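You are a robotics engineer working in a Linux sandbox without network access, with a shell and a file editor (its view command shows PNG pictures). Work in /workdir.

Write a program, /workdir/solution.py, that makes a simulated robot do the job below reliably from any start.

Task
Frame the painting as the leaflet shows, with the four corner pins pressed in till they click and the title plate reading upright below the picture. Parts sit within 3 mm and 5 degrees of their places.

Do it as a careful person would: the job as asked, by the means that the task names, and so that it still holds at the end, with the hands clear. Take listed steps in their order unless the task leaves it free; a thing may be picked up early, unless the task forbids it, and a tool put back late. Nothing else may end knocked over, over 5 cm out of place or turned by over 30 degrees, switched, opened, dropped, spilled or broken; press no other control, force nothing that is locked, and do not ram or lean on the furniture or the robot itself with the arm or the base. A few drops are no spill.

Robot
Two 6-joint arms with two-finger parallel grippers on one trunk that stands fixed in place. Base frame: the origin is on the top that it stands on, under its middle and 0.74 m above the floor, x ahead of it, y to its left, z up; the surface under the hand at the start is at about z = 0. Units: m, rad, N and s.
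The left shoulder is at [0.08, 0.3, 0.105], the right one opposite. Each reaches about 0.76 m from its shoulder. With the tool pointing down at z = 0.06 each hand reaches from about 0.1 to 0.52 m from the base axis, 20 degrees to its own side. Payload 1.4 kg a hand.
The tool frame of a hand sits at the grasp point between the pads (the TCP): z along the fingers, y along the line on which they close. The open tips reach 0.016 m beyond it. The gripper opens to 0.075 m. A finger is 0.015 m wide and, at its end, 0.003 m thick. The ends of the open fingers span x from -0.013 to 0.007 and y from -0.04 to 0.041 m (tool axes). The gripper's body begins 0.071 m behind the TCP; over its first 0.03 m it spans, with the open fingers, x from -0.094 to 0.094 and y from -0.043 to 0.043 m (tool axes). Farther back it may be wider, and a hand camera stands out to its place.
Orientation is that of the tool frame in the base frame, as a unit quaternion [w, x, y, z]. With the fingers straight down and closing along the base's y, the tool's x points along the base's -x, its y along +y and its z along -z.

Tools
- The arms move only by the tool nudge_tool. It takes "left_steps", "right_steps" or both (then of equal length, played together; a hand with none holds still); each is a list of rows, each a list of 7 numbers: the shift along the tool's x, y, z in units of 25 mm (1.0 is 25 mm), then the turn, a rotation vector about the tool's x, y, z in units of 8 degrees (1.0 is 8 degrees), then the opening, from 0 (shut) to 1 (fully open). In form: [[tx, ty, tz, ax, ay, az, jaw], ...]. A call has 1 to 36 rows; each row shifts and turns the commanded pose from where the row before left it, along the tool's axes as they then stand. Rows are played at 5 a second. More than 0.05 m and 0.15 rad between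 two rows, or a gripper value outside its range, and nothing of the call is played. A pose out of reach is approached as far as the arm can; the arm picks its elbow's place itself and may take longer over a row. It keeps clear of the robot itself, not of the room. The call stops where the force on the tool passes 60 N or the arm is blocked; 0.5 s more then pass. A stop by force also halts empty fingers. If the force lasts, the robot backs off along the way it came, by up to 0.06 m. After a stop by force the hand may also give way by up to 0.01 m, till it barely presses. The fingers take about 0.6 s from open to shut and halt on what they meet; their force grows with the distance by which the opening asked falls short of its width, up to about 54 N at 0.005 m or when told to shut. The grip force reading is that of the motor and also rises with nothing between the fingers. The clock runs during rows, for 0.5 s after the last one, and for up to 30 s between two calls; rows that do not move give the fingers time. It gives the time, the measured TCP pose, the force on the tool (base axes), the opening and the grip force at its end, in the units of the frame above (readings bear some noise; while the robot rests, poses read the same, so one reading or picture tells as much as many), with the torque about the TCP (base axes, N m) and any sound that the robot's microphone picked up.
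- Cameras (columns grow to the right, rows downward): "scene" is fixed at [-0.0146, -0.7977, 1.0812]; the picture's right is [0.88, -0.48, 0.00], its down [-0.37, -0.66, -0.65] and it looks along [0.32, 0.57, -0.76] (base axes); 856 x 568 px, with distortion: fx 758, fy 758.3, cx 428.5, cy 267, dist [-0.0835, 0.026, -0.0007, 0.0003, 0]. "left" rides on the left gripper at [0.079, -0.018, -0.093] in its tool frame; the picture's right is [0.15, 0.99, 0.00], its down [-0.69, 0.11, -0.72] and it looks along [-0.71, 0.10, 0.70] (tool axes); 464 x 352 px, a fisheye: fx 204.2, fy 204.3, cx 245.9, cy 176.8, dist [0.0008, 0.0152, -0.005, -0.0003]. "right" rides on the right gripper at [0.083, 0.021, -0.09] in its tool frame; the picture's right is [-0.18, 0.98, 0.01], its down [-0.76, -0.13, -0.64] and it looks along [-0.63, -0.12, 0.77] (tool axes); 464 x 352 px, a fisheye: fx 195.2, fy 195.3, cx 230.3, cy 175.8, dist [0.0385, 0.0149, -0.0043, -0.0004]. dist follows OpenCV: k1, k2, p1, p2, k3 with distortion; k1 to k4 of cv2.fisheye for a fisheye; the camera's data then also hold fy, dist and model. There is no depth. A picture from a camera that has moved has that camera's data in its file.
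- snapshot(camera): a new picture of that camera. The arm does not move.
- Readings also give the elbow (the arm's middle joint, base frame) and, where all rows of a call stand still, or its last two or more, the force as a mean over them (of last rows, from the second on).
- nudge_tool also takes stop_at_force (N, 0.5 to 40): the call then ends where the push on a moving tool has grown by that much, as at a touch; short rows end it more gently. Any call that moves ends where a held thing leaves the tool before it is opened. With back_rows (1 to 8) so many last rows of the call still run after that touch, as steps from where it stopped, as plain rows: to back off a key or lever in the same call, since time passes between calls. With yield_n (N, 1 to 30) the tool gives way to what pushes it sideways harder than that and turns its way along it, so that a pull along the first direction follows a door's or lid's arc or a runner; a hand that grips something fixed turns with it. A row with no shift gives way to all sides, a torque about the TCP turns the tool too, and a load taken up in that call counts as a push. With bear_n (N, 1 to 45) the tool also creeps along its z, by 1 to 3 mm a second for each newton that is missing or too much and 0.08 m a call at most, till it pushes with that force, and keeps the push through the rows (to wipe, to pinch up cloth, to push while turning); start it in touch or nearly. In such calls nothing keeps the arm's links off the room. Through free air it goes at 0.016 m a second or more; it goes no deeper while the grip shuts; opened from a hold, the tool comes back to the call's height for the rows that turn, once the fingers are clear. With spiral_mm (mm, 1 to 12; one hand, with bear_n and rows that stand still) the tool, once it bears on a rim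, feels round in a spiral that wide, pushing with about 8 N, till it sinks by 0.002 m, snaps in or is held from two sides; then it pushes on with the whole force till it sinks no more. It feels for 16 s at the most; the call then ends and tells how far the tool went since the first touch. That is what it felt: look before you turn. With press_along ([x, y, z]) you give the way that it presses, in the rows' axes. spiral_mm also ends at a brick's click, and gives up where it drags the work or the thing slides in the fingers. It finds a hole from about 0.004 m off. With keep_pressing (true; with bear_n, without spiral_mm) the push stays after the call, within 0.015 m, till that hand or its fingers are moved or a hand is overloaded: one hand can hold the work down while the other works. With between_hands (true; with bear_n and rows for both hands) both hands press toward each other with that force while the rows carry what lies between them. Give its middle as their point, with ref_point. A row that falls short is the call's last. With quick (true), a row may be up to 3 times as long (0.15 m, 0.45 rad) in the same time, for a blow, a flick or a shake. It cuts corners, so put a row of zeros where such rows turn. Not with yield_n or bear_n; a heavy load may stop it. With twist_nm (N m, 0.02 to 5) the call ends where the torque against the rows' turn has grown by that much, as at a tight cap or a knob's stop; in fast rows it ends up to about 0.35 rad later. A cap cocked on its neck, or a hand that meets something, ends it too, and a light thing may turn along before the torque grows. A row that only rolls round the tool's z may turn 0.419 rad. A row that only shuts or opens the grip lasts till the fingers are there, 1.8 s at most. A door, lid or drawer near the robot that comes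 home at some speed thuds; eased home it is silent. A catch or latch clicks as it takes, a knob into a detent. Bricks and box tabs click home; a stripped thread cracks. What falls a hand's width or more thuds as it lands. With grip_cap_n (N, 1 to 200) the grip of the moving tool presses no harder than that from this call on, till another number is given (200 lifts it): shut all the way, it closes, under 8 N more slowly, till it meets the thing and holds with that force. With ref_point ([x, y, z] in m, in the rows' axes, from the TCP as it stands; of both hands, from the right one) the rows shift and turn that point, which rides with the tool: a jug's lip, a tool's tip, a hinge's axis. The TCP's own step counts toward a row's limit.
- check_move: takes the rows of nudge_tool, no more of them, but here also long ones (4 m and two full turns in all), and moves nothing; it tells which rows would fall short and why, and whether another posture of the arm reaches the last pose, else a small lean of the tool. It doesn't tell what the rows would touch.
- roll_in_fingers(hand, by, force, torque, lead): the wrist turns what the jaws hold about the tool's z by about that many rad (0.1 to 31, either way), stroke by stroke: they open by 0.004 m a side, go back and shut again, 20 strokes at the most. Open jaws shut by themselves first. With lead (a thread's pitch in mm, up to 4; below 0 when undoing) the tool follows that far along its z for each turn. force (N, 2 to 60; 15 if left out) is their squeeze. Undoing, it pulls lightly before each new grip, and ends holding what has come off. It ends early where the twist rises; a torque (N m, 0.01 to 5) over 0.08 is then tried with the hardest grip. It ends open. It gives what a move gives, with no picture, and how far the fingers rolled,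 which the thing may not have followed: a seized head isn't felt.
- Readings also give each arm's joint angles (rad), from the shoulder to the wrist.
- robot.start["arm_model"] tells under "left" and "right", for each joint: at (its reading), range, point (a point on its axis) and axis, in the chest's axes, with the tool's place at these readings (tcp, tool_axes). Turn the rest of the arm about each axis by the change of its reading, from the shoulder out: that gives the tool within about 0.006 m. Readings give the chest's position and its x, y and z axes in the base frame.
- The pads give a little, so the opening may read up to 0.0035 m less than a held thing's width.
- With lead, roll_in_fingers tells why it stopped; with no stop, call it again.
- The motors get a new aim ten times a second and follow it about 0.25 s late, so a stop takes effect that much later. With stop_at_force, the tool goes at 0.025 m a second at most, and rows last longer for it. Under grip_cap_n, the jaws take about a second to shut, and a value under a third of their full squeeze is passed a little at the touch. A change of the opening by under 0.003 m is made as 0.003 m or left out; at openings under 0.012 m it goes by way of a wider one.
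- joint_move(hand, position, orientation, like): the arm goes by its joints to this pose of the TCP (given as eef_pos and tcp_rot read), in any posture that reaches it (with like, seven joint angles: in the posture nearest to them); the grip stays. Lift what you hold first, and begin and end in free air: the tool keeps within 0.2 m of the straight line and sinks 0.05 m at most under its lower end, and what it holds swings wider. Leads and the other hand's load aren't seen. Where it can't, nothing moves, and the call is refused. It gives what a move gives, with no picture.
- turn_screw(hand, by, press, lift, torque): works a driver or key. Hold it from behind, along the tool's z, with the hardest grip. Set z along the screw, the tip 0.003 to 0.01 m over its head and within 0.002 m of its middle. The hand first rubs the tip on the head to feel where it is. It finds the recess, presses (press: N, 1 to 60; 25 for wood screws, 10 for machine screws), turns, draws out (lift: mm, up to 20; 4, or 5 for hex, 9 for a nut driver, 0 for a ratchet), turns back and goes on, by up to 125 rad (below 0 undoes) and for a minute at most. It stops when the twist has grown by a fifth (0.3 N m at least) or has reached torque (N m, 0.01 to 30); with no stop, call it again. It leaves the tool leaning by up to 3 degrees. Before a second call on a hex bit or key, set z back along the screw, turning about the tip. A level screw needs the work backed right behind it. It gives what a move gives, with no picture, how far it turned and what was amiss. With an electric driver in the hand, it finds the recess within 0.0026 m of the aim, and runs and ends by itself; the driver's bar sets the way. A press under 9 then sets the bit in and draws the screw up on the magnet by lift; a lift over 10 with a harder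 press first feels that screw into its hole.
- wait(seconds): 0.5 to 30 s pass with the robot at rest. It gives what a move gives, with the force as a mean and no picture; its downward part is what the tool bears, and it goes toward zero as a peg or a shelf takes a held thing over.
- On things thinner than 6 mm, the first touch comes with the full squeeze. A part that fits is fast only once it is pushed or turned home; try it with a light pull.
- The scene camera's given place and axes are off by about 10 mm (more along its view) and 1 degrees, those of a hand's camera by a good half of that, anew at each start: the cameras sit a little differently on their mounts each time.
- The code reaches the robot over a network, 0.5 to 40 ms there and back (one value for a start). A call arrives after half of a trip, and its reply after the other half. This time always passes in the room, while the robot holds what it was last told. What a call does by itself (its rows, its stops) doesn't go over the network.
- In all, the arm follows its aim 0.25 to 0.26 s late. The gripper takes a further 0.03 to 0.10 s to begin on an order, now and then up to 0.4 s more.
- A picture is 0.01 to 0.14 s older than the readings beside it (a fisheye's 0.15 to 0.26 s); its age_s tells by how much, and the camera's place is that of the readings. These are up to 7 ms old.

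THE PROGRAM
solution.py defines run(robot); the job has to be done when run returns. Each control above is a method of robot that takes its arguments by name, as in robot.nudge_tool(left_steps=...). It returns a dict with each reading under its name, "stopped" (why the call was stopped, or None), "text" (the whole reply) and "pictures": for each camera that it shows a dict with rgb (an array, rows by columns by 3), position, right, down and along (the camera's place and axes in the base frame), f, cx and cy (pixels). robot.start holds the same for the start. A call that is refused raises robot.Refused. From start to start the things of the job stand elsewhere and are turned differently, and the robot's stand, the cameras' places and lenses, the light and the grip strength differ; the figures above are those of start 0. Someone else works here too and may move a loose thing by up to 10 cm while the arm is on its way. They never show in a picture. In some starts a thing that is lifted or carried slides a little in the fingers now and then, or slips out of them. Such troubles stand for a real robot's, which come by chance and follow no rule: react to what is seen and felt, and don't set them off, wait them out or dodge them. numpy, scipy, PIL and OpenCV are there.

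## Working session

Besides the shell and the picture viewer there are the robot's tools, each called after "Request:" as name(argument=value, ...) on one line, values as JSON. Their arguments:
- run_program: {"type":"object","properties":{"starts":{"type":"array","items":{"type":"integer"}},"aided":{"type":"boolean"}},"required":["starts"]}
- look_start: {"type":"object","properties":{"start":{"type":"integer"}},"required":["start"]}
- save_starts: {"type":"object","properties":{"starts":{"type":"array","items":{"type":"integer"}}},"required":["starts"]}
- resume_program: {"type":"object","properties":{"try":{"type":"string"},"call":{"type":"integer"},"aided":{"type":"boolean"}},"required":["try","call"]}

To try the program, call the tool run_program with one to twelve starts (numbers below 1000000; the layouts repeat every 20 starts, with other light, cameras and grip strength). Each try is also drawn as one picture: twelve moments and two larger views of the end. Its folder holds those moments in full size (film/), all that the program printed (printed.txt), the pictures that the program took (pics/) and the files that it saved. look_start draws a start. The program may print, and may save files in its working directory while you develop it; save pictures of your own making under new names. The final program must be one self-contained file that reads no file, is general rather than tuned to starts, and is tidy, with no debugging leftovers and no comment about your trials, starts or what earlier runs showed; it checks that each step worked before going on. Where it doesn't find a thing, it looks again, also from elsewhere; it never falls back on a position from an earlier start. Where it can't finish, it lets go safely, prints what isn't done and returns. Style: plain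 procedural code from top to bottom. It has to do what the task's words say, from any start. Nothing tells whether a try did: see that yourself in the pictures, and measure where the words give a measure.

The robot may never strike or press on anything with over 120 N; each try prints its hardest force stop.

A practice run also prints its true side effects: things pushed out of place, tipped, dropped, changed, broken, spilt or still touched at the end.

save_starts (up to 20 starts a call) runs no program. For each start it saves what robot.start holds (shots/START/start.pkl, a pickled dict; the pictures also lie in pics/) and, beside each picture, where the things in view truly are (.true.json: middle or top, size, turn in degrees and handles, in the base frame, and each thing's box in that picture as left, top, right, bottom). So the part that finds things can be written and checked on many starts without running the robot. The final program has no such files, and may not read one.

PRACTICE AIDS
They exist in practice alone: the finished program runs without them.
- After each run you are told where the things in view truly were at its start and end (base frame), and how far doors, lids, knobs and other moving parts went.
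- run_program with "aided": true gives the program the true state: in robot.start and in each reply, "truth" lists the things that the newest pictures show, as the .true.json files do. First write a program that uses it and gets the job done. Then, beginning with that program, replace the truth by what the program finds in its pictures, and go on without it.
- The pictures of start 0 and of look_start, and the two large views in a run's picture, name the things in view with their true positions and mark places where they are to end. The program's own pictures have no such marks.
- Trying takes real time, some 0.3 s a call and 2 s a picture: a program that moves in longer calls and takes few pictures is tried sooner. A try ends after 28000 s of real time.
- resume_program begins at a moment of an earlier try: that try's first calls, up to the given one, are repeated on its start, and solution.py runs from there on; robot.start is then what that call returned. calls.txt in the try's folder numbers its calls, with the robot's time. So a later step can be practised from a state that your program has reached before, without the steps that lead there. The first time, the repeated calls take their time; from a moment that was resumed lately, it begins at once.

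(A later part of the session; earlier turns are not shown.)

View /workdir/v/a.png

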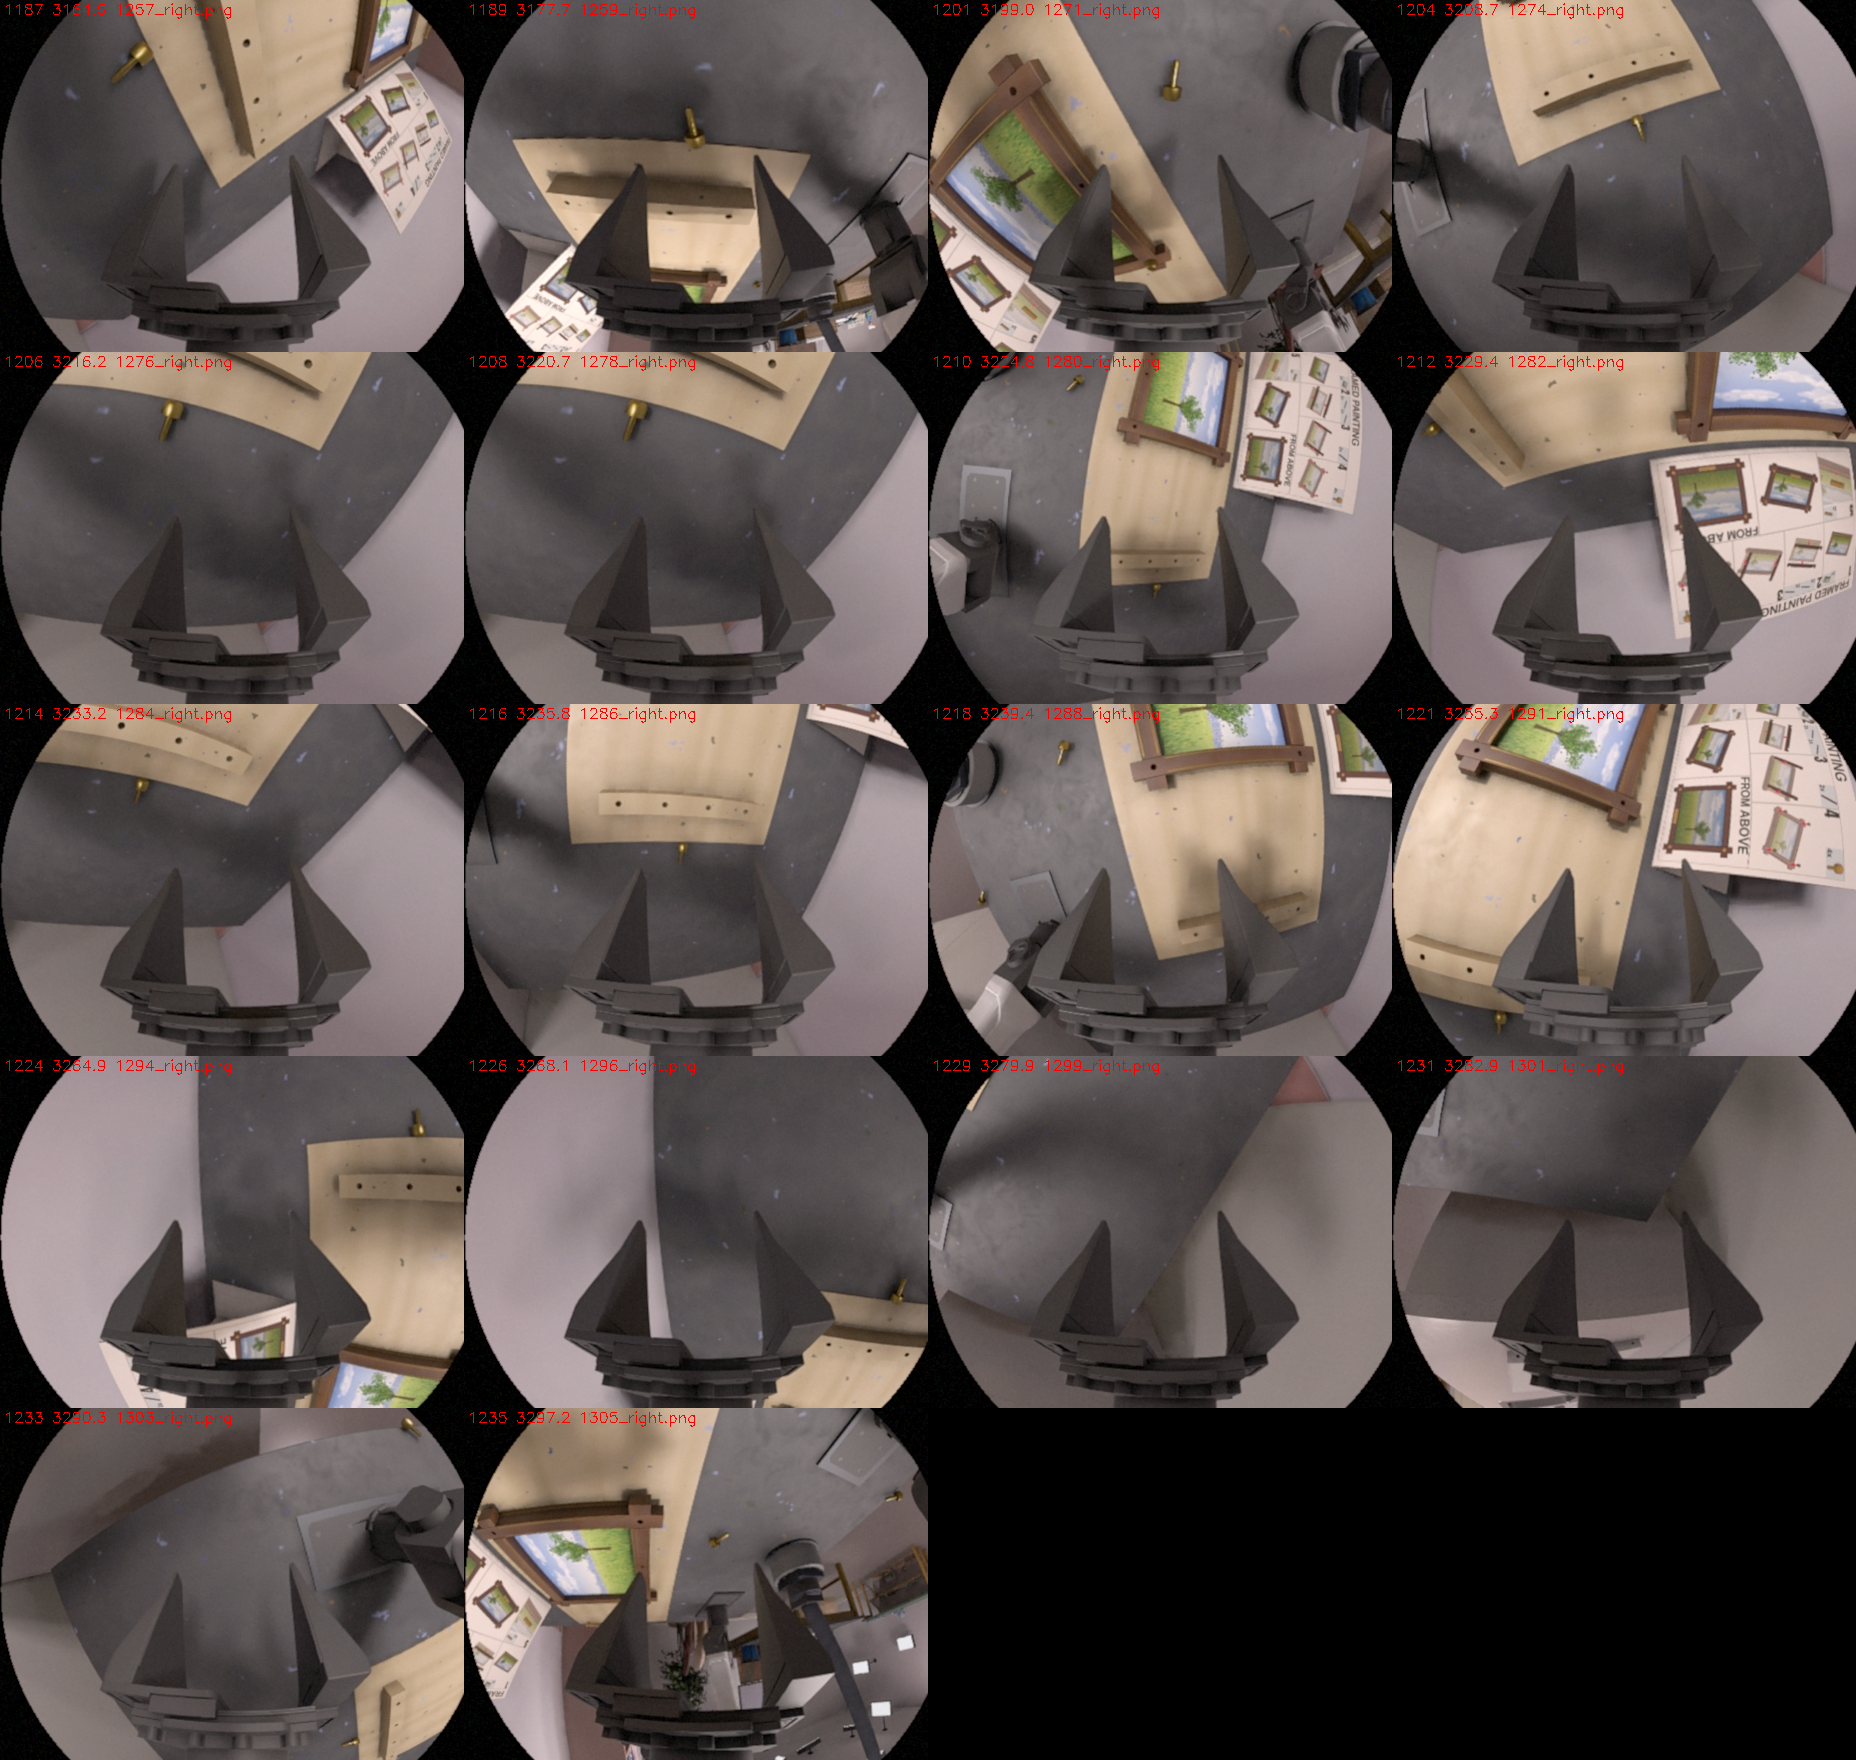

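```bash
cd /workdir && cat sq.sh; grep -n "MARK\|TROUBLE" runs/072_start303/printed.txt | head -30; grep -n "pin" runs/072_start303/printed.txt | cut -c1-220 | head -70
```

```text
sed -E 's/ +/ /g; s/\[ /[/g; s/ \]/]/g; s/\. / /g; s/\.\]/]/g; s/corne \[-?[01] -?[01] 1[23]\] y-?[0-9]+ t[01]( \|)?//g' | cut -c1-${1:-330}
1:Stopped: the corner pin was not found. Not in place: title plate, corner pin.
```

```bash
cd /workdir && cat src/60_survey.py src/70_grasps.py
```

```text
# ---------------------------------------------------------------- finding the parts

MAP_CELL = 0.003
NEAR = [(0.17, -0.14), (0.2, 0.08), (0.38, 0.1), (0.38, -0.12), (0.28, 0.0)]
FAR = [(0.1, 0.12), (0.3, 0.24), (0.52, 0.18), (0.62, -0.05), (0.6, -0.3), (0.45, -0.42), (0.15, -0.3)]
ENOUGH = dict(long=0.52, short=0.52, plate=0.55, pin=0.66)


def look_round(job, arms, patches):
    """Views from above of patches of ground, each on the arm's own side of the board."""
    views = []
    for arm in arms:
        park(job, other(job, arm))
        for x, y in patches:
            patch = put(job.board, grid((0.14, 0.14), 0.028).reshape(-1, 3) + (-arm.side * x, y, 0.0))
            covered = sum((view_quality(view, patch) for view in views), job.dice.uniform(size=len(patch)))
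            view = go_and_look(job, arm, np.vstack([patch.mean(0), patch[np.argsort(covered)[:50]]]), 0.25, height=0.09)
            views += [view] if view else []
    return views


def view_quality(view, points):
    """How closely and how squarely a view shows the ground at these points."""
    clear = sample(blur(cv2.erode(view.clear, np.ones((9, 9)), borderValue=0), 2), pixels(view, points))
    return clear * (view.pose[2, 3] - points[..., 2]) / norm(points - view.pose[:3, 3]) ** 2


def behind(view, obstacle, points):
    return hidden_by([obstacle], view.pose[:3, 3], points.reshape(-1, 3)).reshape(points.shape[:-1])


def colour_map(job, views, places):
    """The colours that the views show at places given in the painting's frame."""
    points = put(job.board, places)
    total, weights = 0.0, 0.01
    for view in views:
        weight = (view_quality(view, points) * ~behind(view, leaflet(job), points))[..., None] ** 3
        total, weights = total + weight * sample(blur(view.log, 0.7), pixels(view, points)), weights + weight
    return np.float32(total / weights)


def rail_likeness(job, colours, places):
    """Rails are warmer in colour than the table and the canvas, and darker than the board and the mount."""
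    on_board, local = within(places, BOARD * job.scale + 0.002), put(inv(job.painting) @ job.board, places)
    on_painting, on_canvas = within(local, MOUNT * job.scale + 0.003), within(local, CANVAS * job.scale - 0.003)
    warm, light = warmth(colours), colours[..., 1]
    dark = (cv2.morphologyEx(light, cv2.MORPH_CLOSE, np.ones((31, 31))) - light) / 0.6 + warm / 0.3
    dark[on_painting] -= np.percentile(dark[on_painting & ~on_canvas], 40)
    return np.where(on_board & ~on_canvas, dark, (warm - np.median(warm[~on_board & (light > 2)])) / 0.2) * (light > 2)


def sightings(job, colours, places, part, count):
    """The level frames at which a colour map most looks like the part."""
    likeness = np.tanh(np.maximum(rail_likeness(job, colours, places) if part.is_rail else brass(colours) / 0.3, 0))
    half = part.points.max(0)[:2] * job.scale
    angles = np.arange(0, 180, dict(pin=180, plate=10).get(part.kind, 3)) * DEG
    responses = []
    for angle in angles:
        over = np.abs(put(turn(z=-angle), grid([half[0] + 0.02] * 2, MAP_CELL))[..., :2]) - half
        inner, ring, ends = over.max(-1) < 0, (over.max(-1) > 0.003) & (over.max(-1) < 0.013), 1 + 3 * (over[..., 0] > -0.015)
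        responses.append(cv2.filter2D(likeness, -1, inner * ends / (inner * ends).sum() - ring * ends / (ring * ends).sum()))
    best, angle = np.max(responses, axis=0), angles[np.argmax(responses, axis=0)]
    found = []
    while len(found) < count and best.max() > 0.1:
        peak = np.unravel_index(best.argmax(), best.shape)
        level = flat(*places[peak], angle[peak])
        best[within(put(inv(level), places), half * 1.2 + 0.004)] = 0
        if not is_taken(job, part, job.board @ level):
            found.append(job.board @ level)
    return found


def grounded(job, part, pose):
    """The pose moved up or down till the part touches the table, the board, the painting or the frame. A pin rests on its head."""
    rails = [block(rail.pose, *box * job.scale) for rail in job.parts if rail.is_rail and rail.done for box in rail.boxes]
    inside = [(put(into @ pose, part.points * job.scale), half) for into, half in floors(job) + fixtures(job)[:2] + rails
              if part.kind != "pin" or within(put(into @ pose, part.middle), half[:2])]
    return raised(pose, max((half[2] - points[within(points, half[:2] - 0.002), 2]).max(initial=-1) for points, half in inside))


def lying(job, part, level, roll):
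    """The part's pose when it lies along a level frame, rolled by an angle; a pin is tipped toward its head by it."""
    tipped = (turn(y=np.pi / 2 + roll) if part.kind == "pin" else turn(x=roll)) @ frame(-part.middle * job.scale)
    pitches = np.array(dict(pin=[], plate=[5, 15, 25]).get(part.kind, [0.5, 1, 1.5, 2.5, 3.5, 5]))
    poses = [grounded(job, part, level @ turn(y=pitch * DEG) @ tipped) for pitch in np.r_[0, pitches, -pitches]]
    return min(poses, key=lambda pose: put(pose, part.middle * job.scale)[2])


def on_the_frame(job, part, pose):
    """Whether a rail at this pose would lie on the long rails, where it can come to rest at any slant."""
    return (part.kind == "short" and any(rail.done for rail in job.parts)
            and within(put(inv(job.painting), pose[:3, 3]), CORNER + OVERHANG))


def best_views(job, views, part, pose):
    """The two views that show a part best."""
    points = put(pose, part.points * job.scale)
    worth = [(view_quality(view, points) * ~behind(view, fixtures(job)[-1], points)).mean() * in_sight(view, points).mean()
             for view in views]
    return [views[i] for i in np.argsort(worth)[:-3:-1] if worth[i] > 0.5 * max(worth)]


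def doubt_of_pin(job, pose, view):
    """What speaks against a pin at this pose: its head is not brass, or is another brass part seen at a slant."""
    eye, centre = view.pose[:3, 3], put(pose, UP * 0.006)
    head = centre + 0.0035 * np.array(list(product((-1, 0, 1), repeat=3)))
    head = head[in_sight(view, head) & ~behind(view, fixtures(job)[-1], head)]
    expected = min(0.33, 0.01 / norm(eye - centre) ** 2)
    pallor = max(0.0, expected - np.median(brass(sample(view.log, pixels(view, head))))) if len(head) else 0.0
    others = [moved(known.pose, part_balls(job, known)) for known in job.parts if known.done and not known.is_rail]
    return 2 * pallor + sum(not unblocked(eye, centre[None], balls)[0] for balls in others)


def recognise(job, part, view, guess, leeway, rounds):
    """Find a lying part near a guess, by its outline and by what else tells it from other things. Returns its pose and score."""
    pose, score = locate(job, part, [view], guess, level_frame(part, guess), leeway, rounds)
    if part.kind == "plate":
        return with_title(job, pose, score, view)
    return pose, score if part.is_rail else score - doubt_of_pin(job, pose, view)


def identify(job, views, part, level):
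    """Try the ways in which the part could lie at a level frame. Returns the best pose and its score."""
    if part.kind == "pin":
        ways, leeway = [(yaw, 0, 1.0) for yaw in range(0, 360, 45)] + [(0, 90, 0.85)], (4, 4, 1, 0.1, 1.5, 20)
    elif part.kind == "plate":
        ways, leeway = [(0, roll, 1.0 - 0.1 * (roll % 90 > 0)) for roll in (0, 54, -54, 90, -90, 180)], (4, 4, 1, 2, 3, 6)
    elif on_the_frame(job, part, level):
        ways, leeway = [(0, roll, 1.0 - abs(roll) / 900) for roll in (0, 30, -30, 90, -90, 180)], (6, 4, 4, 10, 2, 2)
    else:
        ways, leeway = [(0, roll, 1.0 if roll == 0 else 0.8) for roll in (0, 90, -90, 180)], (6, 4, 2, 1, 1, 2)
    best = None, 0.0
    for yaw, roll, trust in ways:
        guess = lying(job, part, level @ turn(z=yaw * DEG), roll * DEG)
        fits = [recognise(job, part, view, guess, leeway, 6) for view in best_views(job, views, part, guess)]
        score = trust * np.mean([score for _, score in fits] or [0])
        if score > best[1]:
            best = fits[0][0], score
    return best


def same_place(job, part, pose, known):
    """Whether a part at this pose would mostly be where a known part is."""
    if known.done and part.kind == known.kind == "pin":
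        return norm((put(pose, part.middle) - known.pose[:3, 3])[:2]) < 0.022
    mine, theirs = moved(pose, part_balls(job, part)), moved(known.pose, part_balls(job, known))
    shared = (cdist(mine[:, :2], theirs[:, :2]) < theirs[:, 3] + 0.004 * (part.is_rail or not known.is_rail)).any(1)
    return shared @ mine[:, 3] > 0.4 * mine[:, 3].sum()


def is_taken(job, part, pose):
    """Whether another part is known to be at this place; small parts can lie on the frame."""
    others = [known for known in job.parts if known is not part and known.pose is not None]
    return any(same_place(job, part, pose, known) for known in others if part.is_rail or not (known.is_rail and known.done))


def find_parts(job, views, parts):
    """Give those of the parts whose place is not known the best fitting places in the views."""
    places = grid((0.64, 0.49), MAP_CELL) + (0.16, -0.07, 0)
    colours = colour_map(job, views, places) if views else None
    for kinds, count in ((("long", "short"), 6), (("plate",), 3), (("pin",), 10)):
        options = []
        for kind in kinds:
            for part in [part for part in parts if part.kind == kind and part.pose is None and views][:1]:
                options += [identify(job, views, part, level) + (kind,) for level in sightings(job, colours, places, part, count)]
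        for pose, score, kind in sorted(options, key=lambda option: -option[1]):
            for part in [part for part in parts if part.kind == kind and part.pose is None][:1]:
                if score > ENOUGH[kind] and not is_taken(job, part, pose):
                    part.pose = pose
                    part.score = score  #DEBUG


# ---------------------------------------------------------------- choosing how to hold a part

HOVER = 0.035
# The plate can be left on its pegs, on pegs and edge, on its edge, about to drop onto its edge, or on its face.
PLATE_ROLLS = np.array([0, 54, -54, 90, -90, 108, -108, 180]) * DEG


def holds_for(job, part):
    """All ways to hold a part: the arm, the hand's pose in the part's frame, the width between the pads and a cost."""
    if part.kind in job.holds:
        return job.holds[part.kind]
    if part.is_rail:
        places = np.r_[np.arange(-0.075, 0.08, 0.025), -part.span - 0.02, part.span + 0.02]
        pinches = [(frame((x, 0, 0)) @ turn(x=roll), width, 8 * abs(x) + 3 * (abs(x) > 0.1) + roll) for x in places
                   for roll, width in ((0, 2 * RAIL_HALF), (np.pi / 2, RAIL_HEIGHT))]
    elif part.kind == "pin":
        end_to_end = frame(part.boxes.mean((0, 1)) * 2 - part.middle) @ turn(x=np.pi / 2)
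        pinches = [(frame(), 2 * HEAD[0][0], 0.0), (frame(UP * 0.6 * SHAFT[-1][1] - part.middle), 2 * SHAFT[0][0], 3.0)]
        pinches += [(end_to_end @ frame((x, 0, 0)), HEAD[-1][1] - SHAFT[-1][1], 3.0 + 300 * abs(x)) for x in (0, -0.003, 0.003)]
    else:
        body = frame(UP * PLATE[2] / 2 - part.middle)
        pinches = [(body, 2 * PLATE[1], 0.0), (body @ turn(z=np.pi / 2), 2 * PLATE[0], 1.0), (body @ turn(x=np.pi / 2), PLATE[2], 1.0)]
    holds, body = job.holds.setdefault(part.kind, []), [block(frame(), *box * job.scale) for box in part.boxes[:1]]
    for arm, (pinch, width, cost), lean, flip, depth in product(job.arms, pinches, range(0, 360, 9), (0, np.pi), (0.004, 0.002, 0.0)):
        hand = frame(part.middle) @ pinch
        hand = frame(hand[:3, 3] * job.scale, hand[:3, :3]) @ turn(y=lean * DEG) @ turn(z=flip) @ DOWN @ frame(UP * depth)
        room = gap(moved(hand, hand_shape(arm, 0)[-15:]), [block(frame(), part.points.min(0), part.points.max(0))])
        if room > 0.02 and gap(moved(hand, hand_balls(width * job.scale)), body) > -0.001:
            cost += (500 if part.kind == "pin" else 100) * (0.004 - depth) + 0.02 / room
            holds.append(SimpleNamespace(arm=arm, hand=hand, width=width * job.scale, cost=cost))
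    return holds


def finger_room(arm, hand, opening, things):
    """The hand's room from obstacles, allowing for more doubt farther from the fingertips."""
    shape = hand_shape(arm, min(opening, FULL_OPENING))
    return gap(moved(hand, np.c_[shape[:, :3], shape[:, 3] - 0.04 * shape[:, 2]]), things)


def strain(job, hold, pose, things, worst=np.inf):
    """How awkward it is to use a hold on a part at this pose; infinite where it cannot be done or exceeds the worst."""
    arm, hand = hold.arm, pose @ hold.hand
    cost = hold.cost + 3 * (1 + hand[2, 2])
    if hand[2, 2] > -0.5 or abs(hand[2, 1]) > 0.6 or cost > worst:
        return np.inf
    joints, above = joints_for(arm, hand), joints_for(arm, raised(hand, HOVER))
    ease = min(slack(arm, joints), slack(arm, above))
    cost += 0.1 / max(ease, 0.01) + 5 * max(0, 0.9 - joints[2])
    if ease < 0.07 or cost > worst:
        return np.inf
    room = min(finger_room(arm, hand, hold.width + 0.008, things), finger_room(arm, hand, hold.width, things))
    if room < 0.001 or any(elbow_room(job, arm, each, hold.width + 0.008, alone=True) < 0.004 for each in (joints, above)):
        return np.inf
    shape = hand_shape(arm, min(hold.width + 0.025, FULL_OPENING))
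    room_behind = gap(moved(hand, shape[shape[:, 2] < -0.045]), things)
    return cost + 0.003 / room + 300 * max(0.0, 0.016 - room_behind) + 3 * abs(hand[2, 1])


def alike(part, pose):
    """The poses in which a part looks the same as in this one."""
    return [pose @ turn(z=angle) for angle in np.arange(0, 2 * np.pi, 2 * np.pi / dict(pin=24, plate=1).get(part.kind, 2))]


def rolled(part, pose):
    """The poses that a lying part may have once the fingers have shut on it: they square a rail, and a pin is round."""
    if part.kind == "pin" and abs(pose[2, 2]) > 0.8:
        return alike(part, pose)
    if part.kind == "pin":
        return [pose @ turn(z=math.atan2(pose[2, 1], pose[2, 0]) + angle * DEG) for angle in (0, -15, 15, -30, 30)]
    if part.is_rail:
        return [pose @ frame(part.middle) @ turn(x=-wrapped(math.atan2(pose[2, 1], pose[2, 2]), np.pi / 2)) @ frame(-part.middle)]
    return [pose]


def easiest(job, holds, poses, things, worst=np.inf):
    """For each hold that can be used at one of the poses: its least strain, the hold and that pose."""
    options = []
    for hold in holds:
        best = worst, None
        for pose in poses:
            cost = strain(job, hold, pose, things, best[0])
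            if cost < best[0]:
                best = cost, pose
        options += [(best[0], hold, best[1])] * (best[1] is not None)
    return sorted(options, key=lambda option: option[0])


def things_near(job, part, pose):
    return [thing for thing in clutter(job, part) + floors(job) if distance_to(thing, pose[:3, 3]) < 0.25]


def ways_to_set(job, part, holds, goals, things, worst=np.inf):
    """The holds that suit one of the goals; a rail that is set down at a slant must also be in reach once it is level."""
    options = easiest(job, holds, goals, things, worst)
    if part.is_rail:
        options = [(max(cost, strain(job, hold, rolled(part, goal)[0], [])), hold, goal) for cost, hold, goal in options]
    return [option for option in options if option[0] < worst]


def best_move(job, part, takes, goals):
    """The cheapest of the ways to take a part that also lets it be set down at one of the goals, or None."""
    move, things = None, things_near(job, part, goals[0])
    for cost, hold, start in takes:
        for more, _, goal in ways_to_set(job, part, [hold], goals, things, move.cost - cost if move else np.inf):
            move = SimpleNamespace(cost=cost + more, hold=hold, start=start, goal=goal)
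    return move


def misgivings(job, part, pose, hold, things):
    """What speaks against a hold that is in reach: it is like one that failed, or things hide the part from the last look."""
    hand = pose @ hold.hand
    eye, points = (raised(hand, HOVER) @ hold.arm.mount)[:3, 3], put(pose, part.points[::6] * job.scale)
    unseen = 0.0 if part.is_rail else hidden_by(things, eye, points + 0.001 * UP).mean()
    same_pinch = sum((failed[:3, 1] @ hand[:3, 1]) ** 4 for failed in part.missed)
    same_hold = sum(norm(rotvec(inv(failed) @ hand)) < 0.4 for failed in part.missed)
    return 25 * unseen ** 2 + 0.7 * same_pinch + same_hold ** 2


def ways_to_take(job, part, pose, holds):
    """The holds by which a lying part can be taken, tipping it a little if need be, the best first."""
    poses, things = rolled(part, pose), things_near(job, part, pose)
    ways = easiest(job, holds, poses, things)
    if part.kind != "pin" and not (ways and ways[0][0] < 7):
        tipped = [raised(poses[0] @ frame(part.middle) @ turn(x=angle * DEG) @ frame(-part.middle), 0.00015 * abs(angle))
                  for angle in (-12, 12, -24, 24)]
        ways += easiest(job, [hold for hold in holds if abs(hold.hand[0, 1]) < 0.5], tipped, things)
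    ways = [(cost + misgivings(job, part, start, hold, things), hold, start) for cost, hold, start in ways]
    return sorted(ways, key=lambda way: way[0])


def resting_places(job, part):
    """Poses, drawn at random, in which the part could lie well clear of everything; a pin with its head toward what would stop it."""
    site = block(job.painting, *np.outer((-1, 1), np.r_[MOUNT + 0.01, 0.05]))
    balls, things = part_balls(job, part), clutter(job, part) + furniture(job) + [site]
    for x, y, yaw in job.dice.uniform([-0.4, -0.3, -np.pi], [0.55, 0.14, np.pi], (20000, 3)):
        level = flat(x, y, 0, yaw)
        ends = put(level, grid((np.abs(balls[:, :3]).max(), 0), 0.005)[0])
        even = within(ends, BOARD * job.scale - 0.02).mean() > 0.8 or not within(ends, BOARD * job.scale + 0.015).any()
        if even and (part.kind != "pin" or free_run(job, job.board @ level @ turn(y=np.pi / 2), fixtures(job)) < 0.15):
            pose = lying(job, part, job.board @ level, job.dice.choice(PLATE_ROLLS) * (part.kind == "plate"))
            if gap(moved(pose, balls), things) > 0.025 and put(job.board, ends)[:, 0].min() > 0.14:
                yield pose


def unrest(job, part, pose):
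    """What speaks against leaving a part so: a plate on its pegs may topple, and a pin is best stopped soon, by the board's edge."""
    cramped = 3 * any(norm((pose[:3, 3] - arm.base)[:2]) < 0.19 for arm in job.arms)
    if part.kind == "pin":
        return cramped + 15 * free_run(job, pose, fixtures(job)) + (8 if part.restless else 3) * on_the_board(job, pose[:3, 3])
    return cramped + 4 * (part.kind == "plate" and pose[2, 2] > 0.9)


def turning_holds(job, plate):
    """The holds by which the plate can be laid down turned, each with a rough cost of what is then left to do."""
    return [(8 + 6 * abs(roll) + hold.cost, hold, None) for roll, hold in product(PLATE_ROLLS[:-1], holds_for(job, plate))
            if (turn(x=roll) @ hold.hand)[2, 2] < -0.79 and abs((turn(x=roll) @ hold.hand)[2, 1]) < 0.1]


def detour(job, part, takes, at_goal=None):
    """A move that lays the part down where it can be taken better, or None. at_goal lists the holds that suit its seat."""
    best, at_goal = None, at_goal or [(3 + 3 * hold.hand[2, 2], hold, None) for hold in holds_for(job, part)
                                      if hold.cost < 0.6 and hold.hand[2, 2] < -0.55]
    if part.kind == "plate":
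        at_goal = at_goal + turning_holds(job, part)
    for count, pose in enumerate(resting_places(job, part)):
        onward, things = 25 + 10 * abs(pose[2, 2] - 1), things_near(job, part, pose)
        for cost, hold, _ in at_goal:
            onward = min([onward] + [cost + more for more, _, _ in easiest(job, [hold], rolled(part, pose), things, onward - cost)])
        onward += unrest(job, part, pose)
        move = best_move(job, part, takes, rolled(part, pose)) if best is None or onward < best.cost else None
        if move and (best is None or 0.6 * move.cost + onward < best.cost):
            best, best.cost = move, 0.6 * move.cost + onward
        if count > (100 if best and best.cost < (10 if part.kind == "plate" else 22) else 400) or not takes:
            break
    return best


def handiness(job, part, goals):
    """A rough cost of getting the part to one of the goals, which are given in the painting's frame."""
    takes = ways_to_take(job, part, part.pose, holds_for(job, part))
    move = best_move(job, part, takes, [job.painting @ goal for goal in goals])
    return min(move.cost if move else 99, 7 + takes[0][0] if takes else 99)


def next_move(job, part, goals, detours):
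    """The move that best brings the part on toward one of the goals, or None, and whether it ends there."""
    holds = holds_for(job, part)
    takes = ways_to_take(job, part, part.pose, holds)
    direct = best_move(job, part, takes, goals)
    if not takes or direct and direct.cost < 6 + 3 * detours:
        return direct, True
    other_way = detour(job, part, takes, ways_to_set(job, part, holds, goals, things_near(job, part, goals[0])))
    if direct and (other_way is None or direct.cost < other_way.cost + 2 + 3 * detours):
        return direct, True
    return other_way, False
```

```bash
cd /workdir && cat st.sh sh.sh; ls runs/072_start303 | grep -v pkl | head; grep -n "MARK\|TROUBLE" runs/072_start303/out.txt | cut -c1-150| head -24
```

```text
for d in runs/$1_start*; do echo "== ${d#runs/}"; grep -E "MARK|TROUBLE|! [0-9]+ .*(stopped|thud|reach)|Error" $d/out.txt | sed -E 's/^.*(! [0-9]+ )/\1/; s/=== MARK ([a-z_]{1,7})[a-z_]* call ([0-9]+) t ([0-9]+).*real ([0-9]+).*/\1@\2/; s/stopped in row [0-9]+ //; s/; the commanded.*//; s/TROUBLE (the|a) /T:/; s/\{\} //' | cut -c1-90 | uniq | tr '\n' ';'; echo; grep MARK $d/out.txt | tail -1 | sed 's/.* t /t /'; grep "T END" $d/out.txt | bash sq.sh 400 | sed 's/corne //g'; cat $d/printed.txt; done
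sed -E 's/title plate/pl/; s/corner pin/pin/; s/ down .* opening/ opening/; s/(score [0-9.]+) .*cost/\1 cost/; s/(opening [0-9.]+ [0-9.]+).*/\1/; s/real.*//; s/(poke [a-z]+).*/\1/; s/(in hand [0-9.-]+).*/\1/; /^ *(view|dip|press|seat|felt)/d; /^ *$/d' | bash sq.sh ${1:-110} | tr '\n' ';' | sed 's/=== MARK/\n/g'; echo
calls.txt
film
film.png
out.txt
pics
printed.txt
solution.py
2:=== MARK calibrate call 43 t 84.7 real 84 cpu 16
3:=== MARK survey call 65 t 139.3 real 197 cpu 41
14:=== MARK tidy_up call 121 t 289.4 real 422 cpu 68
16:=== MARK sort_long_rails call 126 t 309.1 real 448 cpu 69
54:TROUBLE the right arm has no free way
55:=== MARK build_frame call 286 t 703.7 real 836 cpu 150
92:TROUBLE the short rail does not drop into the notches
93:=== MARK build_frame call 591 t 1462.5 real 1419 cpu 254
123:=== MARK build_frame call 874 t 2282.2 real 2039 cpu 407
139:=== MARK set_pin call 1018 t 2666.3 real 2345 cpu 468
140:TROUBLE the right arm has no free way
141:=== MARK set_pin call 1051 t 2756.8 real 2408 cpu 485
142:TROUBLE the right arm has no free way
143:=== MARK set_pin call 1051 t 2756.8 real 2411 cpu 488
144:TROUBLE the right arm has no free way
145:=== MARK set_pin call 1051 t 2756.8 real 2414 cpu 491
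146:TROUBLE the right arm has no free way
147:=== MARK set_pin call 1051 t 2756.8 real 2417 cpu 494
168:TROUBLE the corner pin slipped out of the fingers
169:=== MARK set_pin call 1198 t 3192.8 real 2728 cpu 587
181:=== MARK set_pin call 1317 t 3535.7 real 3007 cpu 647
193:=== MARK set_pin call 1431 t 3844.4 real 3284 cpu 701
195:TROUBLE the corner pin was not found
196:=== MARK set_pin call 1534 t 4159.5 real 3494 cpu 757
```

```bash
cd /workdir && sed -n '3,14p' runs/072_start303/out.txt | bash sq.sh 160; grep -n "corner pin\|creep" runs/072_start303/out.txt | sed -n 1,60p | bash sq.sh 130
```

```text
=== MARK survey call 65 t 139.3 real 197 cpu 41
clear corner pin [0.262 -0.101 -0.001] False 1.4 5.9
take corner pin right score 0.85 [1.26 -0.99 0.3] [-0 -0.13 0.99] cost 5.9 [-0 -0 -1]
 down [0.4 -0.62 0.88] [-0.06 0.19 -0.37] 2 0.0 opening 0.0143 0.0151 [-0.38 -0.14 0.35] [-0.07 -0.09 -0.49]
 in hand 0.84 [-1.04 0.13 0.15] [0 0.96 -0.11] 0.0143
 creep [-2.8 8.4 -0.1] 5.0 12
clear corner pin [0.44 -0.091 -0.005] False 1.4 6.7
take corner pin right score 0.9 [2.32 0.21 0.38] [0 0 0.26] cost 6.7 [0 -0 -1]
 down [-0.31 -0.23 -0.58] [-0.09 -0.05 -0.16] 1 0.0 opening 0.0143 0.0151 [-0.31 -0.32 -0.58] [-0.09 -0.05 -0.27]
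 in hand 0.86 [0.56 -0.19 0.07] [-0.01 -0.31 0.07] 0.0143
 creep [6.5 10.7 0.3] 5.0 16
=== MARK tidy_up call 121 t 289.4 real 422 cpu 68
4:clear corner pin [0.262 -0.101 -0.001] False 1.4 5.9
5:take corner pin right score 0.85 [1.26 -0.99 0.3] [-0 -0.13 0.99] cost 5.9 [-0 -0 -1]
8: creep [-2.8 8.4 -0.1] 5.0 12
9:clear corner pin [0.44 -0.091 -0.005] False 1.4 6.7
10:take corner pin right score 0.9 [2.32 0.21 0.38] [0 0 0.26] cost 6.7 [0 -0 -1]
13: creep [6.5 10.7 0.3] 5.0 16
17: not at its place corner pin 0.0
18: creep [-0.4 0.2 -0] 9.5 26
19: not at its place corner pin 0.0
20: not at its place corner pin 0.0
21: creep [-0.4 0.1 0] 9.5 79
22: not at its place corner pin 0.0
23: creep [0 0.2 -0.1] 7.7 104
24: creep [0.3 -1 -0] 4.5 2
25:clear corner pin [0.303 -0.143 -0.001] True 4.3 9.6
26:take corner pin right score 0.88 [2.02 -0.23 1] [-0.12 0.23 0.36] cost 9.6 [-0.28 -0.28 -0.92]
29: creep [0 -0 0.1] 4.5 4
30:clear corner pin [0.357 0.148 -0.001] True 1.9 7.1
31:take corner pin right score 0.84 [0.72 0.34 -0.03] [0.21 -0.08 0.64] cost 7.1 [0.28 0.12 -0.95]
35: creep [-0 -0 0.1] 4.4 7
36:clear corner pin [-0.005 -0.163 -0.004] True 3.0 7.9
37:take corner pin right score 0.82 [-0.8 -0.69 -0.08] [0.01 0.03 -2.34] cost 7.9 [-0 -0 -1]
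40: creep [0 -0.1 -0.1] 4.5 4
50: not at its place corner pin 0.0
51: creep [-15.4 -16 -0] 8.9 94
52: creep [-7.7 -8 0.1] 4.5 2
53:clear corner pin [0.125 -0.354 -0.004] True 9.7 14.0
56: creep [-7.9 -8 0.1] 4.5 3
57: creep [-7.7 -8 0.2] 4.4 4
58:clear corner pin [0.209 -0.45 -0.004] True [] None
85: not at its place corner pin 0.15
94: not at its place corner pin 0.15
95: not at its place corner pin 0.53
96: creep [-1.3 6.6 -0.2] 8.4 319
97: not at its place corner pin 0.0
98: not at its place corner pin 0.86
105: not at its place corner pin 0.29
111: not at its place corner pin 0.0
124:plan corner pin [0.442 0.053 -0.005] (10.5, False)
125:take corner pin right score 0.84 [2.4 -1.46 0.65] [0 0.05 1.46] cost 10.5 [0 0 -1]
128: creep [10.4 -1.7 0] 4.7 10
129: creep [0 0.1 -0.1] 4.8 11
130:plan corner pin [0.184 -0.167 -0.001] (7.6, True)
131:take corner pin right score 0.84 [0.34 0.07 0.31] [-0.39 -0.05 0.53] cost 7.6 [-0.59 0.08 -0.81]
148: not at its place corner pin 0.88
149: not at its place corner pin 0.36
150: creep [0.7 -0.8 -0.6] 8.4 454
151: not at its place corner pin 0.0
152: not at its place corner pin 0.35
153:plan corner pin [0.452 0.117 -0.004] (12.7, False)
154:take corner pin right score 0.88 [-1.95 -0.35 -0.04] [-0 0.1 0.05] cost 12.7 [0 -0 -1]
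157: creep [5.5 10.1 -0] 4.7 15
158: creep [0.5 0.8 -0.1] 4.5 4
159:plan corner pin [-0.01 -0.162 -0.005] (12.4, False)
160:take corner pin right score 0.89 [-0.4 0.65 -0.05] [-0.01 -0.01 -2.17] cost 12.4 [0 0 -1]
163: creep [0.1 0.3 -0.2] 4.4 0
164:plan corner pin [0.421 -0.047 -0.004] (11.4, False)
165:take corner pin right score 0.88 [1.86 -1.44 0.42] [0.01 0.07 -1.94] cost 11.4 [0 -0 -1]
168:TROUBLE the corner pin slipped out of the fingers
170: creep [-0.1 -0.1 0.2] 4.5 2
```

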